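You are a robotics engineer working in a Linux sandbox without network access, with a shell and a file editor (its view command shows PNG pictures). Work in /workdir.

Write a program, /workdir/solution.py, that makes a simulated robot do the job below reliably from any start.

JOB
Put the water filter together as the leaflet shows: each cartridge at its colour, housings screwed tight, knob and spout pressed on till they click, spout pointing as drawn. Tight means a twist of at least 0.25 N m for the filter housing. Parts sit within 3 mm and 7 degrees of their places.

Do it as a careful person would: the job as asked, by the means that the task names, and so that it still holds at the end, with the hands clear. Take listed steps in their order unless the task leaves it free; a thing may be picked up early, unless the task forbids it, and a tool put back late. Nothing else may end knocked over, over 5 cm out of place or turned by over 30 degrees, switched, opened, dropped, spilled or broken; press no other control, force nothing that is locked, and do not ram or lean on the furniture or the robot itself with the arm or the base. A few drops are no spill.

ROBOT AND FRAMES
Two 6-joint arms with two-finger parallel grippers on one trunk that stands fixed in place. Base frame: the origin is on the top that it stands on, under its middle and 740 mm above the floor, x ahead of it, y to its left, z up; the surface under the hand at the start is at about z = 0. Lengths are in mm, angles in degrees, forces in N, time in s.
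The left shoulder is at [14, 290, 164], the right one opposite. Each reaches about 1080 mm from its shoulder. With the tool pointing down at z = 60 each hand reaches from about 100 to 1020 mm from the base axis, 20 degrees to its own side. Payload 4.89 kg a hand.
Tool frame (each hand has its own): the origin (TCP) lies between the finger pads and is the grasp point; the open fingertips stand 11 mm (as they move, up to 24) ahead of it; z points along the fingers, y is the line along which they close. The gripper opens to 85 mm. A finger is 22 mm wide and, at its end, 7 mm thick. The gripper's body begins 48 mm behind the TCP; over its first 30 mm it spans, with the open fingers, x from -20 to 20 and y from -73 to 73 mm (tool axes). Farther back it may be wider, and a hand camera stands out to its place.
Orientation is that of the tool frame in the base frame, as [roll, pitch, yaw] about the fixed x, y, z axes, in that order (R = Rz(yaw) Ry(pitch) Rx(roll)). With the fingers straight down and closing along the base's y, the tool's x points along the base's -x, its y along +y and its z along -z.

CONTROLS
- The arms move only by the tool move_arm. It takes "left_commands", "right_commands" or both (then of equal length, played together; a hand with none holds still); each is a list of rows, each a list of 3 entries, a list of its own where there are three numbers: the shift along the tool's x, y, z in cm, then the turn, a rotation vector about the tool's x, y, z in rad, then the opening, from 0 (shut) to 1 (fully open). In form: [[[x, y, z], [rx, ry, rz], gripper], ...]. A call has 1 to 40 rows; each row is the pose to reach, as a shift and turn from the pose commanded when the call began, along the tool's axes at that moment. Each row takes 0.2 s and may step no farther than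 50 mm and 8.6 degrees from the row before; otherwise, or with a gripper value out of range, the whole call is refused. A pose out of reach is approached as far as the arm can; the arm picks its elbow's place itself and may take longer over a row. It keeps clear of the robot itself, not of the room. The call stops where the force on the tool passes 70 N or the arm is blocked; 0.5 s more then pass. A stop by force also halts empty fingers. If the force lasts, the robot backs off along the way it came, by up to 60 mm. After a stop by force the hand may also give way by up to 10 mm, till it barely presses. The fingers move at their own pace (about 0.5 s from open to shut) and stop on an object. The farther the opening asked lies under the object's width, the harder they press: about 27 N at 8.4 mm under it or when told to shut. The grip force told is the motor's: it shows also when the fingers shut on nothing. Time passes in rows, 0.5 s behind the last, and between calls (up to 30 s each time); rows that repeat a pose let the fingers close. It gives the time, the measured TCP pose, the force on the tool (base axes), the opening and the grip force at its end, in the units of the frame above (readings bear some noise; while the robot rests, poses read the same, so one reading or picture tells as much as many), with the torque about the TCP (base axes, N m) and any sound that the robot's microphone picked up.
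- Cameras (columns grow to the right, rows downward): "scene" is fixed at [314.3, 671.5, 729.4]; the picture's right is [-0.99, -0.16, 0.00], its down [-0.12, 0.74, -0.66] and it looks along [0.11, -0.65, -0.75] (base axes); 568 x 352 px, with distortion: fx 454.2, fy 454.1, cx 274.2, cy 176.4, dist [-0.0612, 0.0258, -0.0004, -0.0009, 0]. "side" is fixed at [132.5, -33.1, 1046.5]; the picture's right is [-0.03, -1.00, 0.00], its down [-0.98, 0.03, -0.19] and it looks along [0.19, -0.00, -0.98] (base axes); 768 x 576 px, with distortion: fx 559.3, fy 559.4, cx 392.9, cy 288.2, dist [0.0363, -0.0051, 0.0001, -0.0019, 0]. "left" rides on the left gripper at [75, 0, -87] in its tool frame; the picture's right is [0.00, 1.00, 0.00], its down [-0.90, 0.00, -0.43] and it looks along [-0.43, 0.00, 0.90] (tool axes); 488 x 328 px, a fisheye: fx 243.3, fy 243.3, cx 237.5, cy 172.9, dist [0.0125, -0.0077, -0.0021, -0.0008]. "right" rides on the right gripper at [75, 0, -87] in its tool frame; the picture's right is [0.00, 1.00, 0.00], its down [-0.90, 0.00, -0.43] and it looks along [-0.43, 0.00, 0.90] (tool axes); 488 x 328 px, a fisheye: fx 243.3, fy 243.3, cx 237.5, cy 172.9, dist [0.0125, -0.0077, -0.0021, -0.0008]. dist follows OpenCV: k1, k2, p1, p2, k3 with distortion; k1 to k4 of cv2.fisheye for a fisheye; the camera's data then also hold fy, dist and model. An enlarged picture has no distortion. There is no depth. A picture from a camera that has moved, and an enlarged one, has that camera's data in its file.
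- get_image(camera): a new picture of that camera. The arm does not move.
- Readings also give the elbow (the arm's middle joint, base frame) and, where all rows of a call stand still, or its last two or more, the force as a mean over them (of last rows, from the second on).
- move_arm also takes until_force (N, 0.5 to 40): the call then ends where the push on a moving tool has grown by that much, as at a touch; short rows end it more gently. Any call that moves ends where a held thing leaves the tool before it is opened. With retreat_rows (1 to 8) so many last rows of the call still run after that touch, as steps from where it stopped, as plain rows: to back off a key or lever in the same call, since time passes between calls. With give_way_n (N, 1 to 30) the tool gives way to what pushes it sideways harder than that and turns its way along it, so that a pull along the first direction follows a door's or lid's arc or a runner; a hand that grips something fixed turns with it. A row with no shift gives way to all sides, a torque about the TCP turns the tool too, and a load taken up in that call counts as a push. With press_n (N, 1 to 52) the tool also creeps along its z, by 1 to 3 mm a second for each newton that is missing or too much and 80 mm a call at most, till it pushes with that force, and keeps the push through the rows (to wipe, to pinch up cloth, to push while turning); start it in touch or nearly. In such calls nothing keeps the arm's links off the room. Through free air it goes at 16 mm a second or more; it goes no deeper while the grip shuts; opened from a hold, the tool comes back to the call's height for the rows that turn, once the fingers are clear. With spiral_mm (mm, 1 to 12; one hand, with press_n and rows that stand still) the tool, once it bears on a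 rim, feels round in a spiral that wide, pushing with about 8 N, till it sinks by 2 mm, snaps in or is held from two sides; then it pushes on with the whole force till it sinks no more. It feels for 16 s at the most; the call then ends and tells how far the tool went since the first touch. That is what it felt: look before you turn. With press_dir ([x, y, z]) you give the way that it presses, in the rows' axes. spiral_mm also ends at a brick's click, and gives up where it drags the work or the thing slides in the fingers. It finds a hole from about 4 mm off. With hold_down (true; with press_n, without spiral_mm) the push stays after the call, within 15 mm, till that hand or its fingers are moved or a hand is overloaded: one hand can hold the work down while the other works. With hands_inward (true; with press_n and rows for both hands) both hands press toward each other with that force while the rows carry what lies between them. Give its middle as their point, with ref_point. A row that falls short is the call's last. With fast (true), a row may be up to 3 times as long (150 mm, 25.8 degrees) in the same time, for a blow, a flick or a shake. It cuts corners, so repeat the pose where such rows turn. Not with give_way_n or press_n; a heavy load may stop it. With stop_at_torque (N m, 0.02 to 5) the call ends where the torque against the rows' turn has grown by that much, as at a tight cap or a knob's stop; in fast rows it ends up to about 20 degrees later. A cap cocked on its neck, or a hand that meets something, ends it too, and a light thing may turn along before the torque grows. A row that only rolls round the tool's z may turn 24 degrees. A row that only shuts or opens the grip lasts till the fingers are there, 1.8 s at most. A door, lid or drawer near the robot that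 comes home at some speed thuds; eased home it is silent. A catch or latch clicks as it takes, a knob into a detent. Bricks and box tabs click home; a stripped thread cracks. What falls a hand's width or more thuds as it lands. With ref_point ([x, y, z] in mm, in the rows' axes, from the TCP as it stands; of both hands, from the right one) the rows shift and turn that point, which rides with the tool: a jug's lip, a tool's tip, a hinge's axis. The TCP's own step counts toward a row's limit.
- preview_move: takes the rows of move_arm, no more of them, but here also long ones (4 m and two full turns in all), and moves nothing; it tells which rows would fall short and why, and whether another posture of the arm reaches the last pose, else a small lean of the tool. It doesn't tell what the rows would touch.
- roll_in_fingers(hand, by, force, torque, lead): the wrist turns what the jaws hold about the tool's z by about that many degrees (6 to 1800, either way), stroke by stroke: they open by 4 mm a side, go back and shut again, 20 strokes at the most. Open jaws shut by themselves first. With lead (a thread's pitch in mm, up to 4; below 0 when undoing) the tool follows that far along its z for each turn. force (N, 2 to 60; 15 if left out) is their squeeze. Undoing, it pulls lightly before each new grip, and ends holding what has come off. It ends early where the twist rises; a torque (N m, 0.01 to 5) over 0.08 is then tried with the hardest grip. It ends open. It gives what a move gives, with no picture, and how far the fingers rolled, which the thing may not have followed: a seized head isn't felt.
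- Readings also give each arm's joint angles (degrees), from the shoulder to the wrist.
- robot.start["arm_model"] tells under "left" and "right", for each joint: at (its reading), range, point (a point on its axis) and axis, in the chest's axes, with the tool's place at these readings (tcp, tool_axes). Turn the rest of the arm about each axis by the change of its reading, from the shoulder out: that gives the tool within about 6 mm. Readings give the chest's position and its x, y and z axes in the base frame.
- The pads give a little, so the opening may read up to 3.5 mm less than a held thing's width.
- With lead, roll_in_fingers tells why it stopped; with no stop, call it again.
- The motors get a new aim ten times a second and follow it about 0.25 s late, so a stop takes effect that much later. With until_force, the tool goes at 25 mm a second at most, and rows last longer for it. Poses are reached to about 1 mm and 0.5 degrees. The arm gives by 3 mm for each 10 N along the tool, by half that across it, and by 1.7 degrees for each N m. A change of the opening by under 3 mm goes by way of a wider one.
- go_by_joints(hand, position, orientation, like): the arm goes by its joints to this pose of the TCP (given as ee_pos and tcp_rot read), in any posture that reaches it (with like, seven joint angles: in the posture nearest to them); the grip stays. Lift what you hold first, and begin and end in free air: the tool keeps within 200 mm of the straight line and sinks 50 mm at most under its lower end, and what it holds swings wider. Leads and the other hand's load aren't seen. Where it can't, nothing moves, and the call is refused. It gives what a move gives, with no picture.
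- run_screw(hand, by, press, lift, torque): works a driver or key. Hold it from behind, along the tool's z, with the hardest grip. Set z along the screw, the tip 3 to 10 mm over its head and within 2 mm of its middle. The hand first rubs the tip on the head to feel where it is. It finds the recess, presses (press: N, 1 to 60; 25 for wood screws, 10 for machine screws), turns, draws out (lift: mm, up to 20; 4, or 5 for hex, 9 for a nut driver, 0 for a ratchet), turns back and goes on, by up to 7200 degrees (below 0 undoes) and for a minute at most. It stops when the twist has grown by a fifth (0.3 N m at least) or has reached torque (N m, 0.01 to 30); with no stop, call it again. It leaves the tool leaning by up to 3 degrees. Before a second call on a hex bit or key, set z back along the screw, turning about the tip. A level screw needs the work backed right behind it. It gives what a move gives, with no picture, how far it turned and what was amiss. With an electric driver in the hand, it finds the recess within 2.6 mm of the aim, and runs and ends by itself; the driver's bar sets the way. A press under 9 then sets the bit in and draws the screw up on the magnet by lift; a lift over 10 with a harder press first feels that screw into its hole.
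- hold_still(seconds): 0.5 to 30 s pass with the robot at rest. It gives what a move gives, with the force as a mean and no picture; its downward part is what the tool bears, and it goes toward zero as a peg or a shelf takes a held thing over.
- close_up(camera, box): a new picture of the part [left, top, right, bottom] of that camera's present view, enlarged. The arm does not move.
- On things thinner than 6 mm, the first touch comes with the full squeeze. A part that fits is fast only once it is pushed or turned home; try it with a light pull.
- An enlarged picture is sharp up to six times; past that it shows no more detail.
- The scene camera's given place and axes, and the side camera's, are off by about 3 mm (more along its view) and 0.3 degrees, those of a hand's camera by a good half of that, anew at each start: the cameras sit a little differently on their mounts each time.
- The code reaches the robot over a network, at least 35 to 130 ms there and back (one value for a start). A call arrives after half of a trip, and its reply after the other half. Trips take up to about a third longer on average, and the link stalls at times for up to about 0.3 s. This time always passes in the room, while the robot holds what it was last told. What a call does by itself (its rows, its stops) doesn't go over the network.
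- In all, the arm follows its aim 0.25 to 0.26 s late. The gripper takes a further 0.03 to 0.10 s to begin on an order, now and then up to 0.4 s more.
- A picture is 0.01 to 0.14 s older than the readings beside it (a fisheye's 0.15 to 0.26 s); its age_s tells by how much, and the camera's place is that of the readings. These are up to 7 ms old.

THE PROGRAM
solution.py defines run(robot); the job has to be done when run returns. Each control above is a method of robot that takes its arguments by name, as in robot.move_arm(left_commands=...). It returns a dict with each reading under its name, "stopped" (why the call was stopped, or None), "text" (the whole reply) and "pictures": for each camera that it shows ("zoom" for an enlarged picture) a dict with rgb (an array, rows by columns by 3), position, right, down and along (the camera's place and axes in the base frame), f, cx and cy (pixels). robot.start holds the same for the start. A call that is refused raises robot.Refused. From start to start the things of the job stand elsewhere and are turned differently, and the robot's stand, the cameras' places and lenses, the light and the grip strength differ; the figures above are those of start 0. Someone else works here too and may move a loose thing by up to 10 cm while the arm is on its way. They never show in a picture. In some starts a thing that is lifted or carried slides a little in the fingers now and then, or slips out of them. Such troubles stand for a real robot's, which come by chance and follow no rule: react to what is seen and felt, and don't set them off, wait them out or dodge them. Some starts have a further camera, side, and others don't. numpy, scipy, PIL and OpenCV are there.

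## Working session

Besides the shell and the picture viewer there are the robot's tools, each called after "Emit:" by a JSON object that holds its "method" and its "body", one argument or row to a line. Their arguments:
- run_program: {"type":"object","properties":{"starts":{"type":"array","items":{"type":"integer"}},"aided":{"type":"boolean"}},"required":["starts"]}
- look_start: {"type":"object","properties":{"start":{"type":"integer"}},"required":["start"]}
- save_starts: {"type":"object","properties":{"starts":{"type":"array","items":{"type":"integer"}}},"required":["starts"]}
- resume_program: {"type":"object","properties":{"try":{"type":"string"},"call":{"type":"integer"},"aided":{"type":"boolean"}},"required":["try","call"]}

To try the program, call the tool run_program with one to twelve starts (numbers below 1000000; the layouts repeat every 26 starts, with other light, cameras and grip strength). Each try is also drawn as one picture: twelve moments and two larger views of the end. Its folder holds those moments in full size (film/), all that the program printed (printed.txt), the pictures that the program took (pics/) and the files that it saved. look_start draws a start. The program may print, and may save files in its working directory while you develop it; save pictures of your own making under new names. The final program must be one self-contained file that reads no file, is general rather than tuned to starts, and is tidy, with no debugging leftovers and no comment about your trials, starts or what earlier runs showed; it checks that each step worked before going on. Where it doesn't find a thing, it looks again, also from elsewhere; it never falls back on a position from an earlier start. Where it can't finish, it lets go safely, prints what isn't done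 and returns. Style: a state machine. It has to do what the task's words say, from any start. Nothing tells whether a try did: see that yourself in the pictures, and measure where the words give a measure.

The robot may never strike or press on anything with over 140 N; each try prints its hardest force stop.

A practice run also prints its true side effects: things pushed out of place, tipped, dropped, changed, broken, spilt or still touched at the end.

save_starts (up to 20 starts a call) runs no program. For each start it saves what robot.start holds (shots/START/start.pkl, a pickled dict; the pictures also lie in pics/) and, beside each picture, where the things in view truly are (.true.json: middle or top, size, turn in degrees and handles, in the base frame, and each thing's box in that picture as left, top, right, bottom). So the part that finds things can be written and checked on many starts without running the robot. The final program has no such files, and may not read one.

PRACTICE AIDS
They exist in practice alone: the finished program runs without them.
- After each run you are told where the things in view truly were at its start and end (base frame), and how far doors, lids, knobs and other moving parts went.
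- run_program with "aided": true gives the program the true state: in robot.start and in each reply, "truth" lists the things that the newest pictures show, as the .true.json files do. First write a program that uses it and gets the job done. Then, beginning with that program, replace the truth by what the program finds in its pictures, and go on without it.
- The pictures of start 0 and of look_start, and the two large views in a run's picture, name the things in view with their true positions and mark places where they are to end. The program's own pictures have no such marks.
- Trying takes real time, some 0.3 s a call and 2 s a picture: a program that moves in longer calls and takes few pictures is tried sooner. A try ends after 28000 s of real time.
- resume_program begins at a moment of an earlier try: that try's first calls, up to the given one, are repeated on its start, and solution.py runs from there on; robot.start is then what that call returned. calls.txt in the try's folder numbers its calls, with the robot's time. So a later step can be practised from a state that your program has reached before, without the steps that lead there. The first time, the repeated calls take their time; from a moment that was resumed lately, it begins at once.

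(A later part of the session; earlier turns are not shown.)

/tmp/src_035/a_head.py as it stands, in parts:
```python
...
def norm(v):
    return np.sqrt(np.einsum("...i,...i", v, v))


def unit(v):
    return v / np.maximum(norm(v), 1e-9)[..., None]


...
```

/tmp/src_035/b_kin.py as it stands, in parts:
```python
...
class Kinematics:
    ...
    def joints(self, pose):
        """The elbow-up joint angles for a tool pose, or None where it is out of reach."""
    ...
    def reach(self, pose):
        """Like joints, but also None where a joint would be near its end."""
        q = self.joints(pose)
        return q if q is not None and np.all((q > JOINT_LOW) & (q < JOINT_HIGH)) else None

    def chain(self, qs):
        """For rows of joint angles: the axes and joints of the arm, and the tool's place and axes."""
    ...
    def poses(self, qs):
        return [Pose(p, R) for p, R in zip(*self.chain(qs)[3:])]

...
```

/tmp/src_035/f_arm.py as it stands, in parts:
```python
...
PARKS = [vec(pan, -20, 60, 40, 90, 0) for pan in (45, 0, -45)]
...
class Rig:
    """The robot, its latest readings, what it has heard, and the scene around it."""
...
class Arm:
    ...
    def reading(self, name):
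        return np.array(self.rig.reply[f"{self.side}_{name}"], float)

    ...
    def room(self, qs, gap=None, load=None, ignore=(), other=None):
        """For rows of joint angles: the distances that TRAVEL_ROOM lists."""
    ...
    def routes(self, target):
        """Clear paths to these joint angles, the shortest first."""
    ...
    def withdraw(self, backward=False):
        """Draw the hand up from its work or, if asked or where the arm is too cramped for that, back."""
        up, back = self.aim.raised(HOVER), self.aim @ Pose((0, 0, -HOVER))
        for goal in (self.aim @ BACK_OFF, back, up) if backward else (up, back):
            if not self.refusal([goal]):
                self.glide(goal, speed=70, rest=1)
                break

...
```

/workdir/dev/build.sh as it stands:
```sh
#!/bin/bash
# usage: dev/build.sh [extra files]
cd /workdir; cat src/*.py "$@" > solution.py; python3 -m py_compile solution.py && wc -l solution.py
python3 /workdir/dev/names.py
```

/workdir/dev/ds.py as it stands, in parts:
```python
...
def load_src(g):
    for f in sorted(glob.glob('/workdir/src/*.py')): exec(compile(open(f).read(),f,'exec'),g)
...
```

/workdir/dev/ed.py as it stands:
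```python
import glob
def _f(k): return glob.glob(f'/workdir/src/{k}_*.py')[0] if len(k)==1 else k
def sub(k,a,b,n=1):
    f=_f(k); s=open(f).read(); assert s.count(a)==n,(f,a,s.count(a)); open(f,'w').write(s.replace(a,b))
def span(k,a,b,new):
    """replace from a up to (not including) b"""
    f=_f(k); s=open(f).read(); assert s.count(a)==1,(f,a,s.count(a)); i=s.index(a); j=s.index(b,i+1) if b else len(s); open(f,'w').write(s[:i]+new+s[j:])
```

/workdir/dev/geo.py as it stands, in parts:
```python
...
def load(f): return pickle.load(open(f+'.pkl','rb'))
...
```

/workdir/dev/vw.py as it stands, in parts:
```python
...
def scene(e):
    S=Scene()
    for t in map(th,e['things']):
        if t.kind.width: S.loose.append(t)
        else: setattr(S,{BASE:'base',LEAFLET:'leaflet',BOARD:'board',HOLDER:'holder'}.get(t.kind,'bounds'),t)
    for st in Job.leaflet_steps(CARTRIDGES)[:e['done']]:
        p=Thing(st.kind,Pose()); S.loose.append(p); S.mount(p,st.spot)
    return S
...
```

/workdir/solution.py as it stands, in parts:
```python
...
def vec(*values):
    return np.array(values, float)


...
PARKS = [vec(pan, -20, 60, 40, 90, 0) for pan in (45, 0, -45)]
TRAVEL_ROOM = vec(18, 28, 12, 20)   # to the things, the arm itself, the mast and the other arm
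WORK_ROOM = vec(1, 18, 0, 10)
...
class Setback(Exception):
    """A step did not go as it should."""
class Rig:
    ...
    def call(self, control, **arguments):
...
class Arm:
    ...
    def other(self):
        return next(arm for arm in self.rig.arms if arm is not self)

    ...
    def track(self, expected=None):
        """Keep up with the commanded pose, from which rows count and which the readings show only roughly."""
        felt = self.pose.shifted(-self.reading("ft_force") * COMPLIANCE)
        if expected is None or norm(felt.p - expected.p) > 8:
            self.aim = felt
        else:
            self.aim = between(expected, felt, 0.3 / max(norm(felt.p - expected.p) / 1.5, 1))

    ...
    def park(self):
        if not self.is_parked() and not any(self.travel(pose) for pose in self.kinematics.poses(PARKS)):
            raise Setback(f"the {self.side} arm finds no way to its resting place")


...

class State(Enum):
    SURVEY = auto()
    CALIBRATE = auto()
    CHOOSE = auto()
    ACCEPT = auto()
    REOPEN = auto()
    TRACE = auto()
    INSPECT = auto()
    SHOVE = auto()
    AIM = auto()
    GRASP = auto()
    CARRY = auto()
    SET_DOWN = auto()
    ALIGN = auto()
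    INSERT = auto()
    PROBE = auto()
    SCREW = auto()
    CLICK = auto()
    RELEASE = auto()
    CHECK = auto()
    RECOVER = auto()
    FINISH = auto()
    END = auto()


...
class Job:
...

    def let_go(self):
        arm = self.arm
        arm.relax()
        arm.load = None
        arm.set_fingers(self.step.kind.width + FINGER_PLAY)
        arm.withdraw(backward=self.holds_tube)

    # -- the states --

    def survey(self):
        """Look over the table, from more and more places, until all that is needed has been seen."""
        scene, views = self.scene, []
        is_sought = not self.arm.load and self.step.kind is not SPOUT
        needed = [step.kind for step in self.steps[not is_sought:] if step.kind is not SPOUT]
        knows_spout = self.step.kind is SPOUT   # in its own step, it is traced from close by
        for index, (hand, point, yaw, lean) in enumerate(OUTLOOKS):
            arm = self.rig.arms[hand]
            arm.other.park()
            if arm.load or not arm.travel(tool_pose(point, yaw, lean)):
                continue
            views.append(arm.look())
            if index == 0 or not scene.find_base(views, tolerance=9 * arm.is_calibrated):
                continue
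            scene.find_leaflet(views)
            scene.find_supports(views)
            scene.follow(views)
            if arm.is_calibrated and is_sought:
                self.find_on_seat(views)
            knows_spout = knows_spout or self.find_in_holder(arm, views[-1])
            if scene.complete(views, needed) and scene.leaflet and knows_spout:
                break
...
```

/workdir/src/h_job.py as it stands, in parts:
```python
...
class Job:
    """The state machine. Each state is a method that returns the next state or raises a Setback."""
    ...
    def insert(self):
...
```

```bash
cd /workdir && cp -r src /tmp/src_037 && cp solution.py /tmp/solution_037.py && cat runs/037_start128/calls.txt; ls shots | wc -l; sed -n '/def room(self, qs/,/def refusal/p' src/f_arm.py | head -30; sed -n '/^    def line(self/,/^    def withdraw/p' src/f_arm.py; sed -n '/^    def follow(self/,$p' src/f_arm.py
```

```text
1 0.1 s preview_move
2 3.5 s move_arm
29
    def room(self, qs, gap=None, load=None, ignore=(), other=None):
        """For rows of joint angles: the distances that TRAVEL_ROOM lists."""
        links = self.spheres(qs, gap, load)
        centres, radii = joined(links, without="shoulder")
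        scene = self.rig.scene
        distances = [thing.distance(centres) for thing in scene.things + scene.unsure if thing not in ignore]
        to_things = (np.min([centres[..., 2] + WORK_ROOM[0], *distances], axis=0) - radii).min(axis=1)
        to_itself = np.min([sphere_gap(links[a], links[b]) for a in ("hand", "wrist")
                            for b in ("shoulder", "upper arm")], axis=0)
        centres, radii = joined(links, without="link ends")
        to_mast = np.min([(solid.distance(centres) - radii).min(axis=1) for solid in MAST], axis=0)
        others = joined(self.other.spheres(self.other.joints if other is None else other), without="link ends")
        return np.stack([to_things, to_itself, to_mast, sphere_gap((centres, radii), others)], axis=1)

    def rows(self, poses, opening):
        rows, twist = [], np.zeros(3)
        for step in (self.aim.inverse() @ pose for pose in poses):
            short = turn_vector(step.R)
            twist = min((short + laps * 2 * np.pi * unit(short) for laps in (0, -1, 1)), key=lambda v: norm(v - twist))
            rows.append([(step.p / 10).tolist(), twist.tolist(), opening / FULL_GAP])
        return {f"{self.side}_commands": rows}

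    def track(self, expected=None):
        """Keep up with the commanded pose, from which rows count and which the readings show only roughly."""
        felt = self.pose.shifted(-self.reading("ft_force") * COMPLIANCE)
        if expected is None or norm(felt.p - expected.p) > 8:
            self.aim = felt
        else:
            self.aim = between(expected, felt, 0.3 / max(norm(felt.p - expected.p) / 1.5, 1))

    def line(self, a, b):
        """Rows of joint angles that lead from a to b in steps that the arm accepts."""
        qs = np.linspace(a, b, 31)
        tcp, axes = self.kinematics.chain(qs)[3:]
        twists = Rotation.from_matrix(axes[:-1].transpose(0, 2, 1) @ axes[1:]).magnitude()
        effort = np.max([norm(np.diff(tcp, axis=0)) / ROW_SHIFT, np.degrees(twists) / ROW_TURN,
                         np.abs(np.diff(qs, axis=0)).max(axis=1) / (1.5 * ROW_TURN)], axis=0)
        spent = np.r_[0, np.cumsum(effort + 1e-6)]
        shares = np.interp(np.linspace(0, spent[-1], int(np.ceil(spent[-1])) + 1), spent, np.linspace(0, 1, 31))
        return a + shares[1:, None] * (b - a)

    def is_clear(self, qs, gap):
        """Whether a path keeps its distance; near and above its ends it may be as close as these are."""
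        qs = np.r_[qs[:1], np.stack([(qs[:-1] + qs[1:]) / 2, qs[1:]], axis=1).reshape(-1, 6)]
        room = self.room(qs, gap, self.load)
        way = np.r_[0, np.cumsum(norm(np.diff(self.kinematics.chain(qs)[3][:, :2], axis=0)))][:, None]
        near_ends = np.minimum(room[0] - 5 + 0.1 * way, room[-1] - 1.5 + 0.1 * (way[-1] - way))
        return np.all(room >= np.minimum(TRAVEL_ROOM, near_ends))

    def routes(self, target):
        """Clear paths to these joint angles, the shortest first."""
        kinematics, start = self.kinematics, self.joints
        gap = max(self.gap, self.opening)

        def away(q, back):
            """Ways to leave a pose: straight up, or else back along the fingers and then up."""
            pose = kinematics.poses(q)[0] @ Pose((0, 0, -back))
            raised = (kinematics.reach(pose.raised(height)) for height in range(0 if back else 40, 241, 40))
            stops = list(takewhile(lambda stop: stop is not None, raised))
            return [stops[:count] for count in (0, 1, 3, 6) if count <= len(stops)]

        def through(stops):
            stops = [start, *stops, target]
            return np.concatenate([[start]] + [self.line(a, b) for a, b in zip(stops, stops[1:])])

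        detours = [[np.r_[pan, lift, elbow, lift + elbow, 90, (start[5] + target[5]) / 2]]
                   for pan in (start[0], (start[0] + target[0]) / 2, target[0], 10)
                   for lift, elbow in ((-20, 100), (10, 65), (-20, 60))]
        for back, middles in product((0, 60), ([[]], detours)):
            paths = [through(rise + middle + drop[::-1])
                     for rise, middle, drop in product(away(start, back), middles, away(target, 0))]
            yield from (path for path in sorted(paths, key=len) if self.is_clear(path, gap))

    def refusal(self, poses):
        """The first of these poses that the robot itself finds out of its reach, if any."""
        picked = [poses[i] for i in np.unique(np.linspace(0, len(poses) - 1, MOST_ROWS).round().astype(int))]
        widest = max(self.opening, self.load.kind.width + FINGER_PLAY if self.load else 0)
        try:
            reply = self.rig.call("preview_move", **self.rows(picked, widest))
        except self.rig.robot.Refused:
            return picked[len(picked) // 2]
        short = re.search(r"fall short: row (\d+)", reply["text"])
        return short and picked[int(short[1]) - 1]

    def travel(self, goal, then=()):
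        """Go round all that is in the way to a pose, if the poses in `then` can be reached from it."""
        target, barred = self.kinematics.reach(goal), []
        for path in self.routes(target) if target is not None else ():
            poses = self.kinematics.poses(path[1:])
            if any(is_close(pose, bar) for pose, bar in product(poses, barred)):
                continue
            barred.append(self.refusal([*poses, *then]))
            if not barred[-1]:
                self.follow(poses)
                return True
            if len(barred) > 10 or any(is_close(pose, barred[-1]) for pose in (goal, *then)):
                break
        return False

    def withdraw(self, backward=False):
    def follow(self, poses):
        while poses:
            count = len(list(takewhile(lambda pose: turn_angle(self.aim.R.T @ pose.R) < 165, poses[:MOST_ROWS - 2])))
            leg, poses = poses[:count], poses[count:]
            self.play([between(self.aim, leg[0], 0.5)] + leg + leg[-1:])

    def is_parked(self):
        return any(np.abs(self.joints - park).max() < 5 for park in PARKS)

    def park(self):
        if not self.is_parked() and not any(self.travel(pose) for pose in self.kinematics.poses(PARKS)):
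            raise Setback(f"the {self.side} arm finds no way to its resting place")
```

Emit:
{"method": "save_starts", "body": {
  "starts": [128]
}}

```text
shots/128: start.pkl, pics/000_scene.true.json, pics/000_right.true.json, pics/000_left.true.json, pics/000_side.true.json
```

```bash
cd /workdir && sed -n '/^class Rig/,/def reading/p' src/f_arm.py; sed -n '/^class Kinematics/,$p' src/b_kin.py; cat > /tmp/p128.py <<'E'
import sys,types,time; sys.path.insert(0,'/workdir/dev')
from ds import *
load_src(globals())
st=pickle.load(open('/workdir/shots/128/start.pkl','rb'))
for k in st:
    if k.startswith(('left','right')): print(k,st[k])
rig=Rig(types.SimpleNamespace(start=st))
for a in rig.arms:
    print(a.side,a.joints,a.room(a.joints[None]))
    for p in PARKS: print('  ',p,a.room(p[None]),len(next(a.routes(p),[])))
E
python3 /tmp/p128.py
```

```text
class Rig:
    """The robot, its latest readings, what it has heard, and the scene around it."""

    def __init__(self, robot):
        self.robot, self.reply = robot, robot.start
        self.sounds = []
        self.scene = Scene()
        self.arms = [Arm(self, side) for side in ("left", "right")]

    def call(self, control, **arguments):
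        reply = getattr(self.robot, control)(**arguments)
        if "left_ee_pos" in reply:
            self.reply = reply
        for heard in re.findall(r"^heard: (.*)", reply["text"], re.MULTILINE):
            self.sounds += re.findall(r"snap|click|pop", heard)
        return reply


class Arm:
    def __init__(self, rig, side):
        self.rig, self.side = rig, side
        self.kinematics = Kinematics(side, rig.reply["arm_model"][side]["point"][0])
        self.aim, self.opening = self.pose, FULL_GAP    # as commanded
        self.load = None    # the held thing, with its pose in the tool frame
        self.mount, self.cast, self.is_calibrated = CAMERA, None, False
        picture = rig.reply["pictures"].get(side) or rig.call("get_image", camera=side)["pictures"][side]
        self.camera_offset = tool_of(picture).p - self.pose.p

    def reading(self, name):
class Kinematics:
    """One arm's joints and links. The left arm is the mirror image of the right one."""

    def __init__(self, side, base):
        self.mirror = vec(1, 1 if side == "right" else -1, 1)
        self.base = vec(base[0], base[1], 0)

    def joints(self, pose):
        """The elbow-up joint angles for a tool pose, or None where it is out of reach."""
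        R = pose.R * np.outer(self.mirror, self.mirror)
        wrist = self.mirror * (pose.p - self.base) - TOOL_LENGTH * R[:, 2]
        radius = np.hypot(wrist[0], wrist[1])
        if radius <= WRIST_SIDE:
            return None
        pan = np.arctan2(wrist[1], wrist[0]) - np.arcsin(WRIST_SIDE / radius)
        out, side = vec(np.cos(pan), np.sin(pan), 0), vec(-np.sin(pan), np.cos(pan), 0)
        link = unit(np.cross(R[:, 2], side))
        ahead, above = (wrist - WRIST_LINK * link) @ out, wrist[2] - WRIST_LINK * link[2] - SHOULDER_Z
        cosine = (ahead ** 2 + above ** 2 - UPPER_ARM ** 2 - FOREARM ** 2) / (2 * UPPER_ARM * FOREARM)
        if abs(cosine) > 1:
            return None
        elbow = np.arccos(cosine)
        lift = np.arctan2(ahead, above) - np.arctan2(FOREARM * np.sin(elbow), UPPER_ARM + FOREARM * cosine)
        roll = np.arctan2(R[:, 2] @ np.cross(R[:, 0], link), -link @ R[:, 0])
        return np.degrees([pan, lift, elbow, lift + elbow + np.arctan2(link[2], link @ out),
                           np.arccos(R[:, 2] @ side), roll])

    def reach(self, pose):
        """Like joints, but also None where a joint would be near its end."""
        q = self.joints(pose)
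        return q if q is not None and np.all((q > JOINT_LOW) & (q < JOINT_HIGH)) else None

    def chain(self, qs):
        """For rows of joint angles: the axes and joints of the arm, and the tool's place and axes."""
        pan, lift, elbow, pitch, swing, roll = np.radians(np.atleast_2d(qs)).T[:, :, None]
        out, side = np.cos(pan) * X + np.sin(pan) * Y, np.cos(pan) * Y - np.sin(pan) * X
        bend, slope = lift + elbow, pitch - lift - elbow
        joint2 = SHOULDER_Z * UP + 0 * out
        joint3 = joint2 + UPPER_ARM * (np.sin(lift) * out + np.cos(lift) * UP)
        joint4 = joint3 + FOREARM * (np.sin(bend) * out + np.cos(bend) * UP)
        link = np.cos(slope) * out + np.sin(slope) * UP
        z = np.cos(swing) * side + np.sin(swing) * np.cross(side, link)
        x = -np.cos(roll) * link - np.sin(roll) * np.cross(z, link)
        m = self.mirror
        side, link, x, z = m * side, m * link, m * x, m * z
        joints = [self.base + m * joint for joint in (joint2, joint3, joint4)]
        tcp = joints[2] + WRIST_SIDE * side + WRIST_LINK * link + TOOL_LENGTH * z
        return side, link, joints, tcp, np.stack([x, np.cross(z, x), z], axis=-1)

    def poses(self, qs):
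        return [Pose(p, R) for p, R in zip(*self.chain(qs)[3:])]

    def spheres(self, qs, hand):
        """Centres and radii of spheres that fill the arm's groups of links, for rows of joint angles."""
        side, link, (shoulder, elbow, wrist), tcp, R = self.chain(qs)
        corner = wrist + WRIST_SIDE * side

        def row(a, b, radius, count):
            return [(a + (b - a) * t, radius) for t in np.linspace(0, 1, count)]

        def group(items):
            return np.stack([c for c, _ in items], axis=1), np.array([r for _, r in items], float)

        return {
            "shoulder": group([(shoulder - 160 * UP, 80)] + row(shoulder - 110 * UP, shoulder + 10 * UP, 66, 4)
                              + row(shoulder + 50 * side, shoulder + 158 * side, 60, 4)),
            "upper arm": group(row(shoulder + 138 * side, elbow + 138 * side, 52, 11)
                               + row(elbow + 27 * side, elbow + 147 * side, 58, 4)),
            "forearm": group(row(elbow + 7 * side, wrist + 7 * side, 42, 11)
                             + row(wrist - 13 * side, wrist + 70 * side, 42, 3)),
            "wrist": group(row(corner - 10 * link, corner + 60 * link, 42, 3)
                           + row(tcp - 262 * R[..., 2], tcp - 215 * R[..., 2], 42, 2)),
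            "link ends": group([(shoulder + 138 * side, 88), (wrist + 7 * side, 86), (wrist + 70 * side, 60),
                                (corner, 60), (corner + WRIST_LINK * link, 55)]),
            "hand": (tcp[:, None] + np.einsum("nij,kj->nki", R, hand[:, :3]), hand[:, 3]),
        }


def joined(groups, without):
    """All groups of spheres but one, as one group."""
    centres, radii = zip(*(group for name, group in groups.items() if name != without))
    return np.concatenate(centres, axis=1), np.concatenate(radii)


def sphere_gap(a, b):
    """The least distance between two groups of spheres, for each row of joint angles."""
    (ca, ra), (cb, rb) = a, b
    squares = (ca ** 2).sum(-1)[:, :, None] + (cb ** 2).sum(-1)[:, None] - 2 * ca @ cb.transpose(0, 2, 1)
    return (np.sqrt(np.maximum(squares, 0)) - ra[:, None] - rb).min(axis=(1, 2))


left_ee_pos [170.4, 683.9, 271.4]
left_tcp_rot [180.0, 0.0, 180.0]
left_ft_force [0.5, -0.2, -0.3]
left_moment [0.01, -0.02, -0.01]
left_finger_gap 85.2
left_gripper_force 0.0
left_joint angles [140.6, -94.9, 0.0, 105.2, 10.4, 90.0, 140.6]
left_elbow [384.7, 691.9, 128.2]
right_ee_pos [384.6, 55.4, 293.3]
right_tcp_rot [180.0, 0.0, -180.0]
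right_ft_force [-0.1, 0.1, -0.4]
right_moment [-0.01, 0.0, -0.01]
right_finger_gap 85.0
right_gripper_force 0.1
right_joint angles [42.2, 9.6, 0.0, 87.5, 97.1, 90.0, 42.2]
right_elbow [107.5, -369.2, 582.6]
left [-95.23 -34.26 124.53  90.27  90.   -95.23] [[ 14.57 166.29 199.6  109.85]]
   [ 45. -20.  60.  40.  90.   0.] [[ 77.   229.72 204.4  233.68]] 0
   [  0. -20.  60.  40.  90.   0.] [[ 77.   229.72 179.93 172.5 ]] 0
   [-45. -20.  60.  40.  90.   0.] [[ 54.42 229.72 195.19 215.66]] 0
right [42.21  9.58 87.42 97.   90.   42.21] [[  7.71 282.3  214.59 109.85]]
   [ 45. -20.  60.  40.  90.   0.] [[ 77.   229.72 204.48 277.91]] 13
   [  0. -20.  60.  40.  90.   0.] [[ 77.   229.72 179.93 372.61]] 14
   [-45. -20.  60.  40.  90.   0.] [[ 54.42 229.72 195.19 287.18]] 18
```

View /workdir/runs/037_start128/film.png

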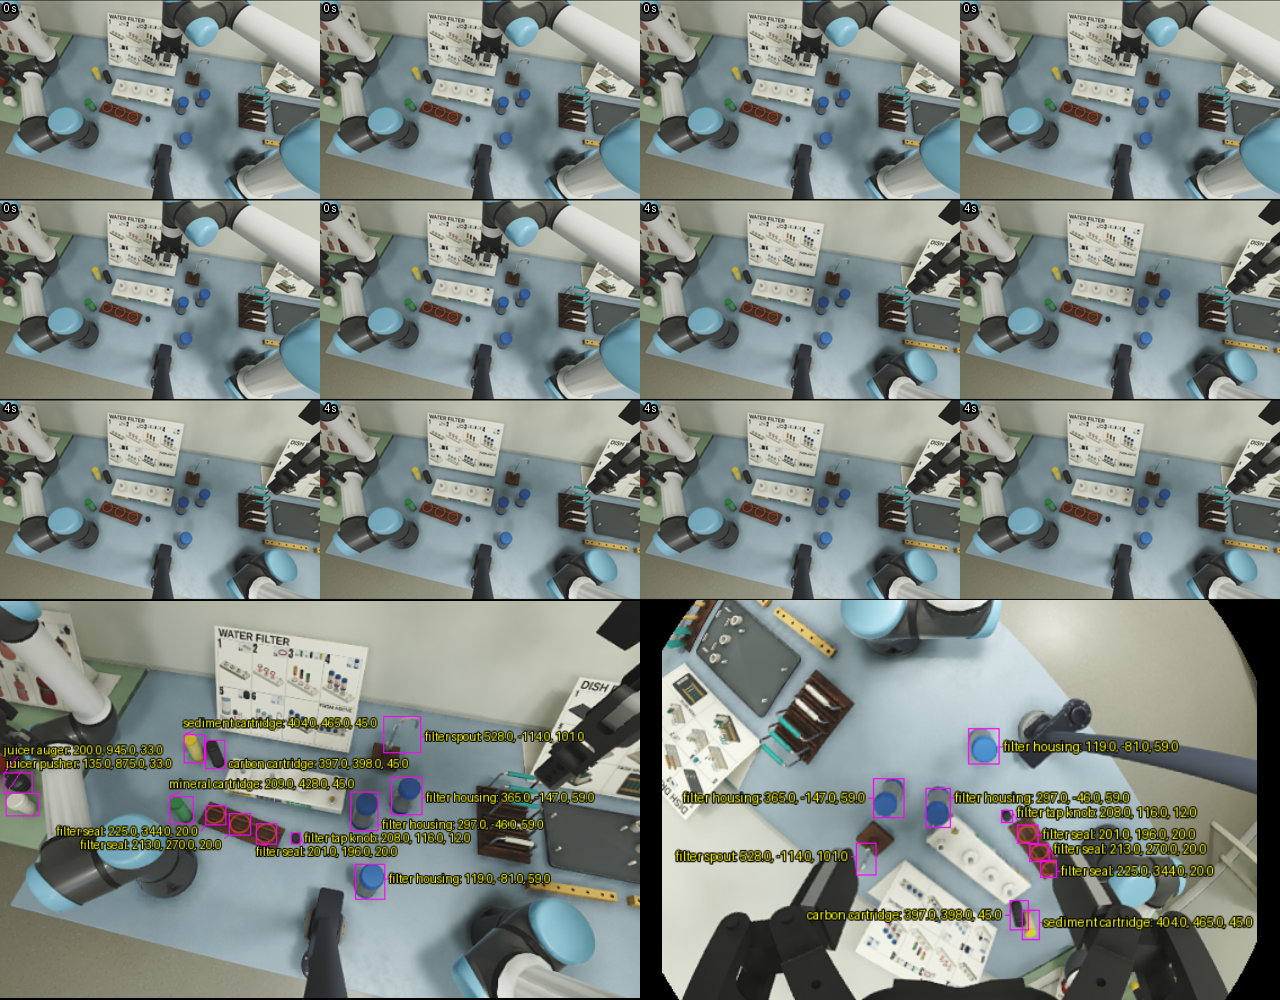

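```bash
cd /workdir && sed -n '/def reading/,/def gap/p' src/f_arm.py; sed -n '/def play/,/def glide/p' src/f_arm.py; grep -n "JOINT_LOW" src/b_kin.py | head -2; cat >> /tmp/p128.py <<'E'
a=rig.arms[0]; q=np.delete(a.reading('joint angles'),2); print(a.kinematics.chain(q)[3], a.kinematics.chain(q)[2])
rig.scene.bounds=None
for p in PARKS:
    qs=np.linspace(q,p,21); t=a.kinematics.chain(qs)[3]; d=unit(t[-1]-t[0]); off=norm(np.cross(t-t[0],d))
    print(p,'end',t[-1],'off %.0f'%off.max(),'zmin %.0f'%t[:,2].min(),'room',a.room(qs,85,other=PARKS[0]).min(axis=0))
for f in sorted(glob.glob('/workdir/shots/*/start.pkl')):
    s=pickle.load(open(f,'rb')); r=Rig(types.SimpleNamespace(start=s))
    print(f.split('/')[3],[round(float(np.abs(np.delete(x.reading('joint angles'),2)-x.joints).max()),1) for x in r.arms],end='; ')
E
python3 /tmp/p128.py | tail -8
```

```text
    def reading(self, name):
        return np.array(self.rig.reply[f"{self.side}_{name}"], float)

    @property
    def other(self):
        return next(arm for arm in self.rig.arms if arm is not self)

    @property
    def pose(self):
        return Pose(self.reading("ee_pos"), Rotation.from_euler("xyz", self.reading("tcp_rot"), True).as_matrix())

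    @property
    def joints(self):
        return self.kinematics.joints(self.pose)

    @property
    def gap(self):
    def play(self, poses, **options):
        """Run one call of rows through the poses."""
        reply = self.rig.call("move_arm", **self.rows(poses, self.opening), **options)
        fell_short, is_lost = "out of reach" in reply["text"], "left the tool" in reply["text"]
        self.track(None if fell_short or reply["stopped"] or "press_n" in options else poses[-1])
        if self.load and (is_lost or self.gap < self.load.kind.width - 5):
            name, self.load = self.load.kind.name, None
            self.rig.scene.upset = True
            raise Setback(f"the {name} slipped out of the fingers")
        if fell_short and norm(self.pose.p - poses[-1].p) > 6 or reply["stopped"] and not options and not is_lost:
            raise Setback(f"the {self.side} arm did not get to its goal: {reply['stopped'] or 'out of reach'}")
        return reply

    def glide(self, goal, speed=150, rest=0, **options):
6:JOINT_LOW = vec(-168, -93, 8, -64, 22, -171)
73:        return q if q is not None and np.all((q > JOINT_LOW) & (q < JOINT_HIGH)) else None
   [ 45. -20.  60.  40.  90.   0.] [[ 77.   229.72 204.48 277.91]] 13
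   [  0. -20.  60.  40.  90.   0.] [[ 77.   229.72 179.93 372.61]] 14
   [-45. -20.  60.  40.  90.   0.] [[ 54.42 229.72 195.19 287.18]] 18
[[170.4  684.09 271.56]] [array([[ 60., 420., 164.]]), array([[387.21, 688.77, 127.7 ]]), array([[333.05, 644.29, 513.38]])]
[ 45. -20.  60.  40.  90.   0.] end [111.35 179.15 621.66] off 235 zmin 272 room [ 70.7   68.22 182.66 234.6 ]
[  0. -20.  60.  40.  90.   0.] end [266.61 286.   621.66] off 322 zmin 272 room [ 70.7   68.22 179.93 299.56]
[-45. -20.  60.  40.  90.   0.] end [300.85 471.35 621.66] off 384 zmin 272 room [ 70.7   68.22 129.88 282.96]
0 [0.1, 0.0]; 1 [0.1, 0.0]; 10 [0.1, 0.1]; 11 [0.1, 0.1]; 12 [0.1, 0.1]; 128 [235.8, 0.1]; 13 [0.1, 0.0]; 14 [0.0, 0.1]; 15 [0.1, 0.1]; 16 [0.0, 0.0]; 17 [0.1, 0.0]; 18 [0.0, 0.0]; 19 [0.0, 0.0]; 2 [0.1, 0.1]; 20 [0.0, 0.1]; 21 [0.1, 0.0]; 22 [0.1, 0.1]; 23 [0.0, 0.0]; 24 [0.0, 0.1]; 25 [0.1, 0.0]; 26 [0.0, 0.0]; 27 [0.0, 0.1]; 3 [0.1, 0.1]; 4 [0.0, 0.1]; 5 [0.1, 0.0]; 52 [0.1, 0.1]; 6 [0.1, 0.1]; 7 [0.0, 0.0]; 8 [0.0, 0.0]; 9 [0.1, 0.0]; 
```

```bash
cd /workdir && sed -n 7p src/b_kin.py && python3 - <<'E'
import sys; sys.path.insert(0,'/workdir/dev')
from ed import *
sub('f','''    @property
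    def joints(self):
        return self.kinematics.joints(self.pose)
''','''    @property
    def joint_readings(self):
        return np.delete(self.reading("joint angles"), 2)   # the third reading belongs to no joint

    @property
    def is_elbow_up(self):
        """Whether the arm is in the posture that its paths are planned for."""
        planned = self.kinematics.joints(self.pose)
        return planned is not None and np.all(np.cos(np.radians(planned - self.joint_readings)) > 0.8)

    @property
    def joints(self):
        return self.kinematics.joints(self.pose) if self.is_elbow_up else self.joint_readings
''')
sub('f','''    def is_parked(self):
''','''    def unfold(self):
        """Go by the joints into the elbow-up posture. The shoulder turns as little as may be, as the elbow is low."""
        start, bounds = self.joints, self.rig.scene.bounds
        pans = sorted(range(-135, 136, 15), key=lambda pan: abs(pan - start[0]))
        for pan, (lift, elbow) in product(pans, RAISED):
            target = vec(pan, lift, elbow, lift + elbow, 90, np.clip(start[5], -135, 135))
            room = np.r_[self.room(np.linspace(start, target, 25), ignore=[bounds]), self.room([target])]
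            if np.all(room >= np.minimum(TRAVEL_ROOM, room[0] - 5)):
                pose = self.kinematics.poses(target)[0]
                with suppress(self.rig.robot.Refused):
                    self.rig.call("go_by_joints", hand=self.side, position=pose.p.tolist(),
                                  orientation=Rotation.from_matrix(pose.R).as_euler("xyz", True).tolist(),
                                  like=np.insert(target, 2, 0).tolist())
                    self.track()
                    break
        if not self.is_elbow_up:
            raise Setback(f"the {self.side} arm does not get its elbow up")

    def is_parked(self):
''')
sub('f','''for lift, elbow in ((-20, 100), (10, 65), (-20, 60))]''','''for lift, elbow in RAISED]''')
sub('f','''TRAVEL_ROOM = vec(''','''RAISED = [(-20, 100), (10, 65), (-20, 60)]      # shoulder and elbow angles that keep the hand high over the table
TRAVEL_ROOM = vec(''')
sub('h','''class State(Enum):
''','''class State(Enum):
    UNFOLD = auto()
''')
sub('h','''    # -- the states --

    def survey(self):
        """Look over the table, from more and more places, until all that is needed has been seen."""
''','''    # -- the states --

    def unfold(self):
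        """Bring an arm that is in another posture into the one that paths are planned for."""
        for arm in self.rig.arms:
            if not arm.is_elbow_up:
                if arm.other.is_elbow_up:
                    arm.other.park()
                arm.unfold()
        return State.SURVEY

    def survey(self):
        """Look over the table, from more and more places, until all that is needed has been seen."""
        if not all(arm.is_elbow_up for arm in self.rig.arms):
            return State.UNFOLD
''')
E
dev/build.sh; awk 'length>120' solution.py; cat > /tmp/p128b.py <<'E'
import sys,types,time; sys.path.insert(0,'/workdir/dev')
from ds import *
load_src(globals())
st=pickle.load(open('/workdir/shots/128/start.pkl','rb'))
class Ref(Exception): pass
def gbj(**k):
    a=rig.arms[0]; q=a.joints; p=np.delete(k['like'],2); qs=np.linspace(q,p,21); t=a.kinematics.chain(qs)[3]; d=unit(t[-1]-t[0]); off=norm(np.cross(t-t[0],d))
    print(p,t[-1].round(),'off %.0f zmin %.0f'%(off.max(),t[:,2].min()), a.kinematics.reach(a.kinematics.poses(p)[0]) is not None); raise Ref()
rig=Rig(types.SimpleNamespace(start=st,go_by_joints=gbj,Refused=Ref))
print([a.is_elbow_up for a in rig.arms], len(next(rig.arms[1].routes(PARKS[0]),[])))
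try: rig.arms[0].unfold()
except Setback as e: print(e)
E
python3 /tmp/p128b.py | head -30
```

```text
JOINT_HIGH = vec(168, 110, 162, 271, 158, 171)
2290 solution.py
unused globals []
unused methods []
unknown attrs set()
[np.False_, np.True_] 13
[135. -20. 100.  80.  90. 135.] [-276.  274.  389.] off 101 zmin 272 True
[135.  10.  65.  75.  90. 135.] [-425.  124.  442.] off 179 zmin 272 True
[135. -20.  60.  40.  90. 135.] [-181.  369.  622.] off 89 zmin 272 True
[120. -20. 100.  80.  90. 135.] [-226.  192.  389.] off 114 zmin 272 True
[120. -20.  60.  40.  90. 135.] [-159.  308.  622.] off 98 zmin 272 True
[105. -20. 100.  80.  90. 135.] [-158.  126.  389.] off 139 zmin 272 True
[105. -20.  60.  40.  90. 135.] [-123.  255.  622.] off 117 zmin 272 True
[ 90. -20.  60.  40.  90. 135.] [-74. 213. 622.] off 143 zmin 272 True
[ 75. -20.  60.  40.  90. 135.] [-16. 186. 622.] off 172 zmin 272 True
[ 60. -20. 100.  80.  90. 135.] [114.  58. 389.] off 244 zmin 272 True
[ 60. -20.  60.  40.  90. 135.] [ 47. 174. 622.] off 203 zmin 272 True
[ 45. -20.  60.  40.  90. 135.] [111. 179. 622.] off 235 zmin 272 True
[ 30. -20.  60.  40.  90. 135.] [172. 201. 622.] off 265 zmin 272 True
[ 15. -20.  60.  40.  90. 135.] [225. 237. 622.] off 295 zmin 272 True
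[  0. -20. 100.  80.  90. 135.] [401. 286. 389.] off 379 zmin 272 True
[  0. -20.  60.  40.  90. 135.] [267. 286. 622.] off 322 zmin 272 True
[-15. -20. 100.  80.  90. 135.] [424. 379. 389.] off 405 zmin 272 True
[-15.  10.  65.  75.  90. 135.] [628. 434. 442.] off 511 zmin 272 True
[-15. -20.  60.  40.  90. 135.] [294. 344. 622.] off 346 zmin 272 True
[-30. -20. 100.  80.  90. 135.] [422. 474. 389.] off 428 zmin 272 True
[-30.  10.  65.  75.  90. 135.] [605. 580. 442.] off 529 zmin 272 True
[-30. -20.  60.  40.  90. 135.] [306. 407. 622.] off 367 zmin 272 True
[-45. -20. 100.  80.  90. 135.] [396. 566. 389.] off 444 zmin 272 True
[-45.  10.  65.  75.  90. 135.] [545. 716. 442.] off 535 zmin 272 True
[-45. -20.  60.  40.  90. 135.] [301. 471. 622.] off 384 zmin 272 True
[-60. -20. 100.  80.  90. 135.] [346. 648. 389.] off 454 zmin 272 True
[-60.  10.  65.  75.  90. 135.] [452. 831. 442.] off 520 zmin 272 True
[-60. -20.  60.  40.  90. 135.] [279. 532. 622.] off 397 zmin 272 True
[-75. -20. 100.  80.  90. 135.] [278. 714. 389.] off 451 zmin 272 True
```

```bash
cd /workdir && python3 - <<'E'
import sys; sys.path.insert(0,'/workdir/dev')
from ed import *
sub('f','''for lift, elbow in RAISED]''','''for lift, elbow in ((-20, 100), (10, 65), (-20, 60))]''')
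sub('f','''RAISED = [(-20, 100), (10, 65), (-20, 60)]      # shoulder and elbow angles that keep the hand high over the table
''','')
sub('f','''        pans = sorted(range(-135, 136, 15), key=lambda pan: abs(pan - start[0]))
        for pan, (lift, elbow) in product(pans, RAISED):
            target = vec(pan, lift, elbow, lift + elbow, 90, np.clip(start[5], -135, 135))
''','''        for pan in sorted(range(-120, 121, 15), key=lambda pan: abs(pan - start[0])):
            target = np.r_[pan, PARKS[0][1:5], np.clip(start[5], -120, 120)]
''')
sub('f','''        if not self.is_elbow_up:
            raise Setback(''','''        if not self.is_elbow_up:
            self.withdraw()
            raise Setback(''')
E
cat > dev/x_unf.py <<'E'


def _setup(J):
    if J.rig.robot.start.get('truth'):
        def stop(s):
            print([a.is_elbow_up for a in s.rig.arms], [a.joint_readings for a in s.rig.arms]); return State.END
        Job.calibrate = stop
E
dev/build.sh dev/debug.py dev/x_unf.py; python3 /tmp/p128b.py | head -3
```

```text
2381 solution.py
unused globals []
unused methods []
unknown attrs set()
[np.False_, np.True_] 13
[120. -20.  60.  40.  90. 120.] [-159.  308.  622.] off 98 zmin 272 True
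[105. -20.  60.  40.  90. 120.] [-123.  255.  622.] off 117 zmin 272 TrueTraceback (most recent call last):
  File "/tmp/p128b.py", line 11, in <module>
    try: rig.arms[0].unfold()
         ~~~~~~~~~~~~~~~~~~^^
  File "/workdir/src/f_arm.py", line 288, in unfold
    self.withdraw()
    ~~~~~~~~~~~~~^^
  File "/workdir/src/f_arm.py", line 263, in withdraw
    if not self.refusal([goal]):
           ~~~~~~~~~~~~^^^^^^^^
  File "/workdir/src/f_arm.py", line 238, in refusal
    reply = self.rig.call("preview_move", **self.rows(picked, widest))
  File "/workdir/src/f_arm.py", line 29, in call
    reply = getattr(self.robot, control)(**arguments)
            ~~~~~~~^^^^^^^^^^^^^^^^^^^^^
AttributeError: 'types.SimpleNamespace' object has no attribute 'preview_move'
```

Emit:
{"method": "run_program", "body": {
  "starts": [128],
  "aided": true
}}

```text
start 128: the program ran to its end; ended at 25 s after 12 calls; force stops 0; side effects: none; picture: runs/039_start128/film.png
truly, at the start (base frame, mm): filter seal middle [225.0, 344.0, 20.0], turned 81.0 degrees; sediment cartridge middle [404.0, 465.0, 45.0], turned -134.0 degrees; filter seal middle [213.0, 270.0, 20.0], turned 81.0 degrees; carbon cartridge middle [397.0, 398.0, 45.0], turned 154.0 degrees; filter seal middle [201.0, 196.0, 20.0], turned 81.0 degrees; mineral cartridge middle [209.0, 428.0, 45.0], turned 4.0 degrees; filter housing middle [119.0, -81.0, 59.0], turned 109.0 degrees; filter housing middle [365.0, -147.0, 59.0], turned 96.0 degrees; filter housing middle [297.0, -46.0, 59.0], turned 85.0 degrees; filter spout middle [528.0, -114.0, 101.0], turned -67.0 degrees; filter tap knob middle [208.0, 116.0, 12.0], turned -151.0 degrees; water filter base middle [363.0, 180.0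, 32.0], turned -90.0 degrees; juicer pusher middle [135.0, 875.0, 33.0], turned 90.0 degrees; spout holder middle [516.0, -87.0, 23.0], turned -92.0 degrees; water filter leaflet middle [608.0, 231.0, 133.0], turned -91.0 degrees; juicer auger middle [200.0, 945.0, 33.0], turned 107.0 degrees
truly, at the end (base frame, mm): filter seal middle [225.0, 344.0, 20.0], turned 81.0 degrees; sediment cartridge middle [404.0, 465.0, 45.0], turned -134.0 degrees; filter seal middle [213.0, 270.0, 20.0], turned 81.0 degrees; carbon cartridge middle [397.0, 398.0, 45.0], turned 154.0 degrees; filter seal middle [201.0, 196.0, 20.0], turned 81.0 degrees; mineral cartridge middle [209.0, 428.0, 45.0], turned 4.0 degrees; filter housing middle [119.0, -81.0, 59.0], turned 109.0 degrees; filter housing middle [365.0, -147.0, 59.0], turned 96.0 degrees; filter housing middle [297.0, -46.0, 59.0], turned 85.0 degrees; filter spout middle [528.0, -114.0, 101.0], turned -67.0 degrees; filter tap knob middle [208.0, 116.0, 12.0], turned -151.0 degrees; spout holder middle [516.0, -87.0, 23.0], turned -92.0 degrees; tall plate hoop middle [372.0, -430.0, 64.0], turned -90.0 degrees; tall plate hoop middle [414.0, -430.0, 64.0], turned -90.0 degrees; tall plate hoop middle [456.0, -430.0, 64.0], turned -90.0 degrees
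[np.True_, np.True_] [array([ 44.9, -20. ,  60. ,  39.9,  89.8,   0.1]), array([19.7, -2.4, 78. , 61.3, 84.9, 19.2])]
Not done: the seal at (-120, 0) on the base.
Not done: the seal at (-35, 0) on the base.
Not done: the seal at (50, 0) on the base.
Not done: the yellow cartridge at (-120, 0) on the base.
Not done: the black cartridge at (-35, 0) on the base.
Not done: the green cartridge at (50, 0) on the base.
Not done: the housing at (-120, 0) on the base.
Not done: the housing at (-35, 0) on the base.
Not done: the housing at (50, 0) on the base.
Not done: the knob at (138, -28) on the base.
Not done: the spout at (138, 24) on the base.
t 16.3 real 37 calls 12
```

```bash
cd /workdir && dev/build.sh && cut -c1-220 runs/038_start128/log.txt | head -30; head -12 runs/038_start128/calls.txt
```

```text
2289 solution.py
unused globals []
unused methods []
unknown attrs set()
cut: runs/038_start128/log.txt: No such file or directory
head: cannot open 'runs/038_start128/calls.txt' for reading: No such file or directory
```

```bash
cd /workdir && cut -c1-200 runs/039_start128/log.txt | head -14; grep -c -E "truth|pickle|_setup|_log" solution.py; awk 'length>120' solution.py | wc -l; cat src/*.py | cmp - solution.py && echo clean
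```

```text
SURVEY [0 seal sb0] t=0 real=0 #0
     scene 
UNFOLD [0 seal sb0] t=0 real=0 #0
   #2 r14  [113.2, -181.8, 620.2] [180.0, 0.3, -135.2] F [0.3, -1.0, -0.3] Mz 0.0 gap 85.0 head pan, tilt: [12.2, 62.6]
SURVEY [0 seal sb0] t=6 real=6 #3
   #5 l19  [386.1, 239.0, 430.6] [-179.9, -14.9, 179.8] F [-0.1, 0.5, 0.3] Mz -0.02 gap 85.2 head pan, tilt: [12.2, 62.6]
   #6 look 0
   #8 l11  [110.6, 179.2, 621.8] [-179.8, 0.1, 135.2] F [-0.1, -0.3, 0.5] Mz 0.02 gap 85.2 head pan, tilt: [12.2, 62.6]
   #10 r10  [383.5, -139.1, 427.7] [-179.9, -15.2, 179.9] F [0.0, -0.1, -0.5] Mz 0.02 gap 85.0 head pan, tilt: [12.2, 62.6]
   #11 look 1
   #12 look 2
     fit v2 spout sup 0.45 ev 0 at [513.9 -84.9  19.8] moved [-0.2 -0.3 -0.2] turned 64.7 err [-3.   2.8 -0.5] tilt 1.1/1 yaw -65 (1)
     scene base [355. 178.   0.]; leaflet [513. 243.   0.]; seal boar [211. 272.   0.]; spout hol [514. -85.   0.]; spout [514. -85.  20.]; seal [210. 275.  17.]; seal [220. 347.  17.]; seal [202. 194
0
0
clean
```

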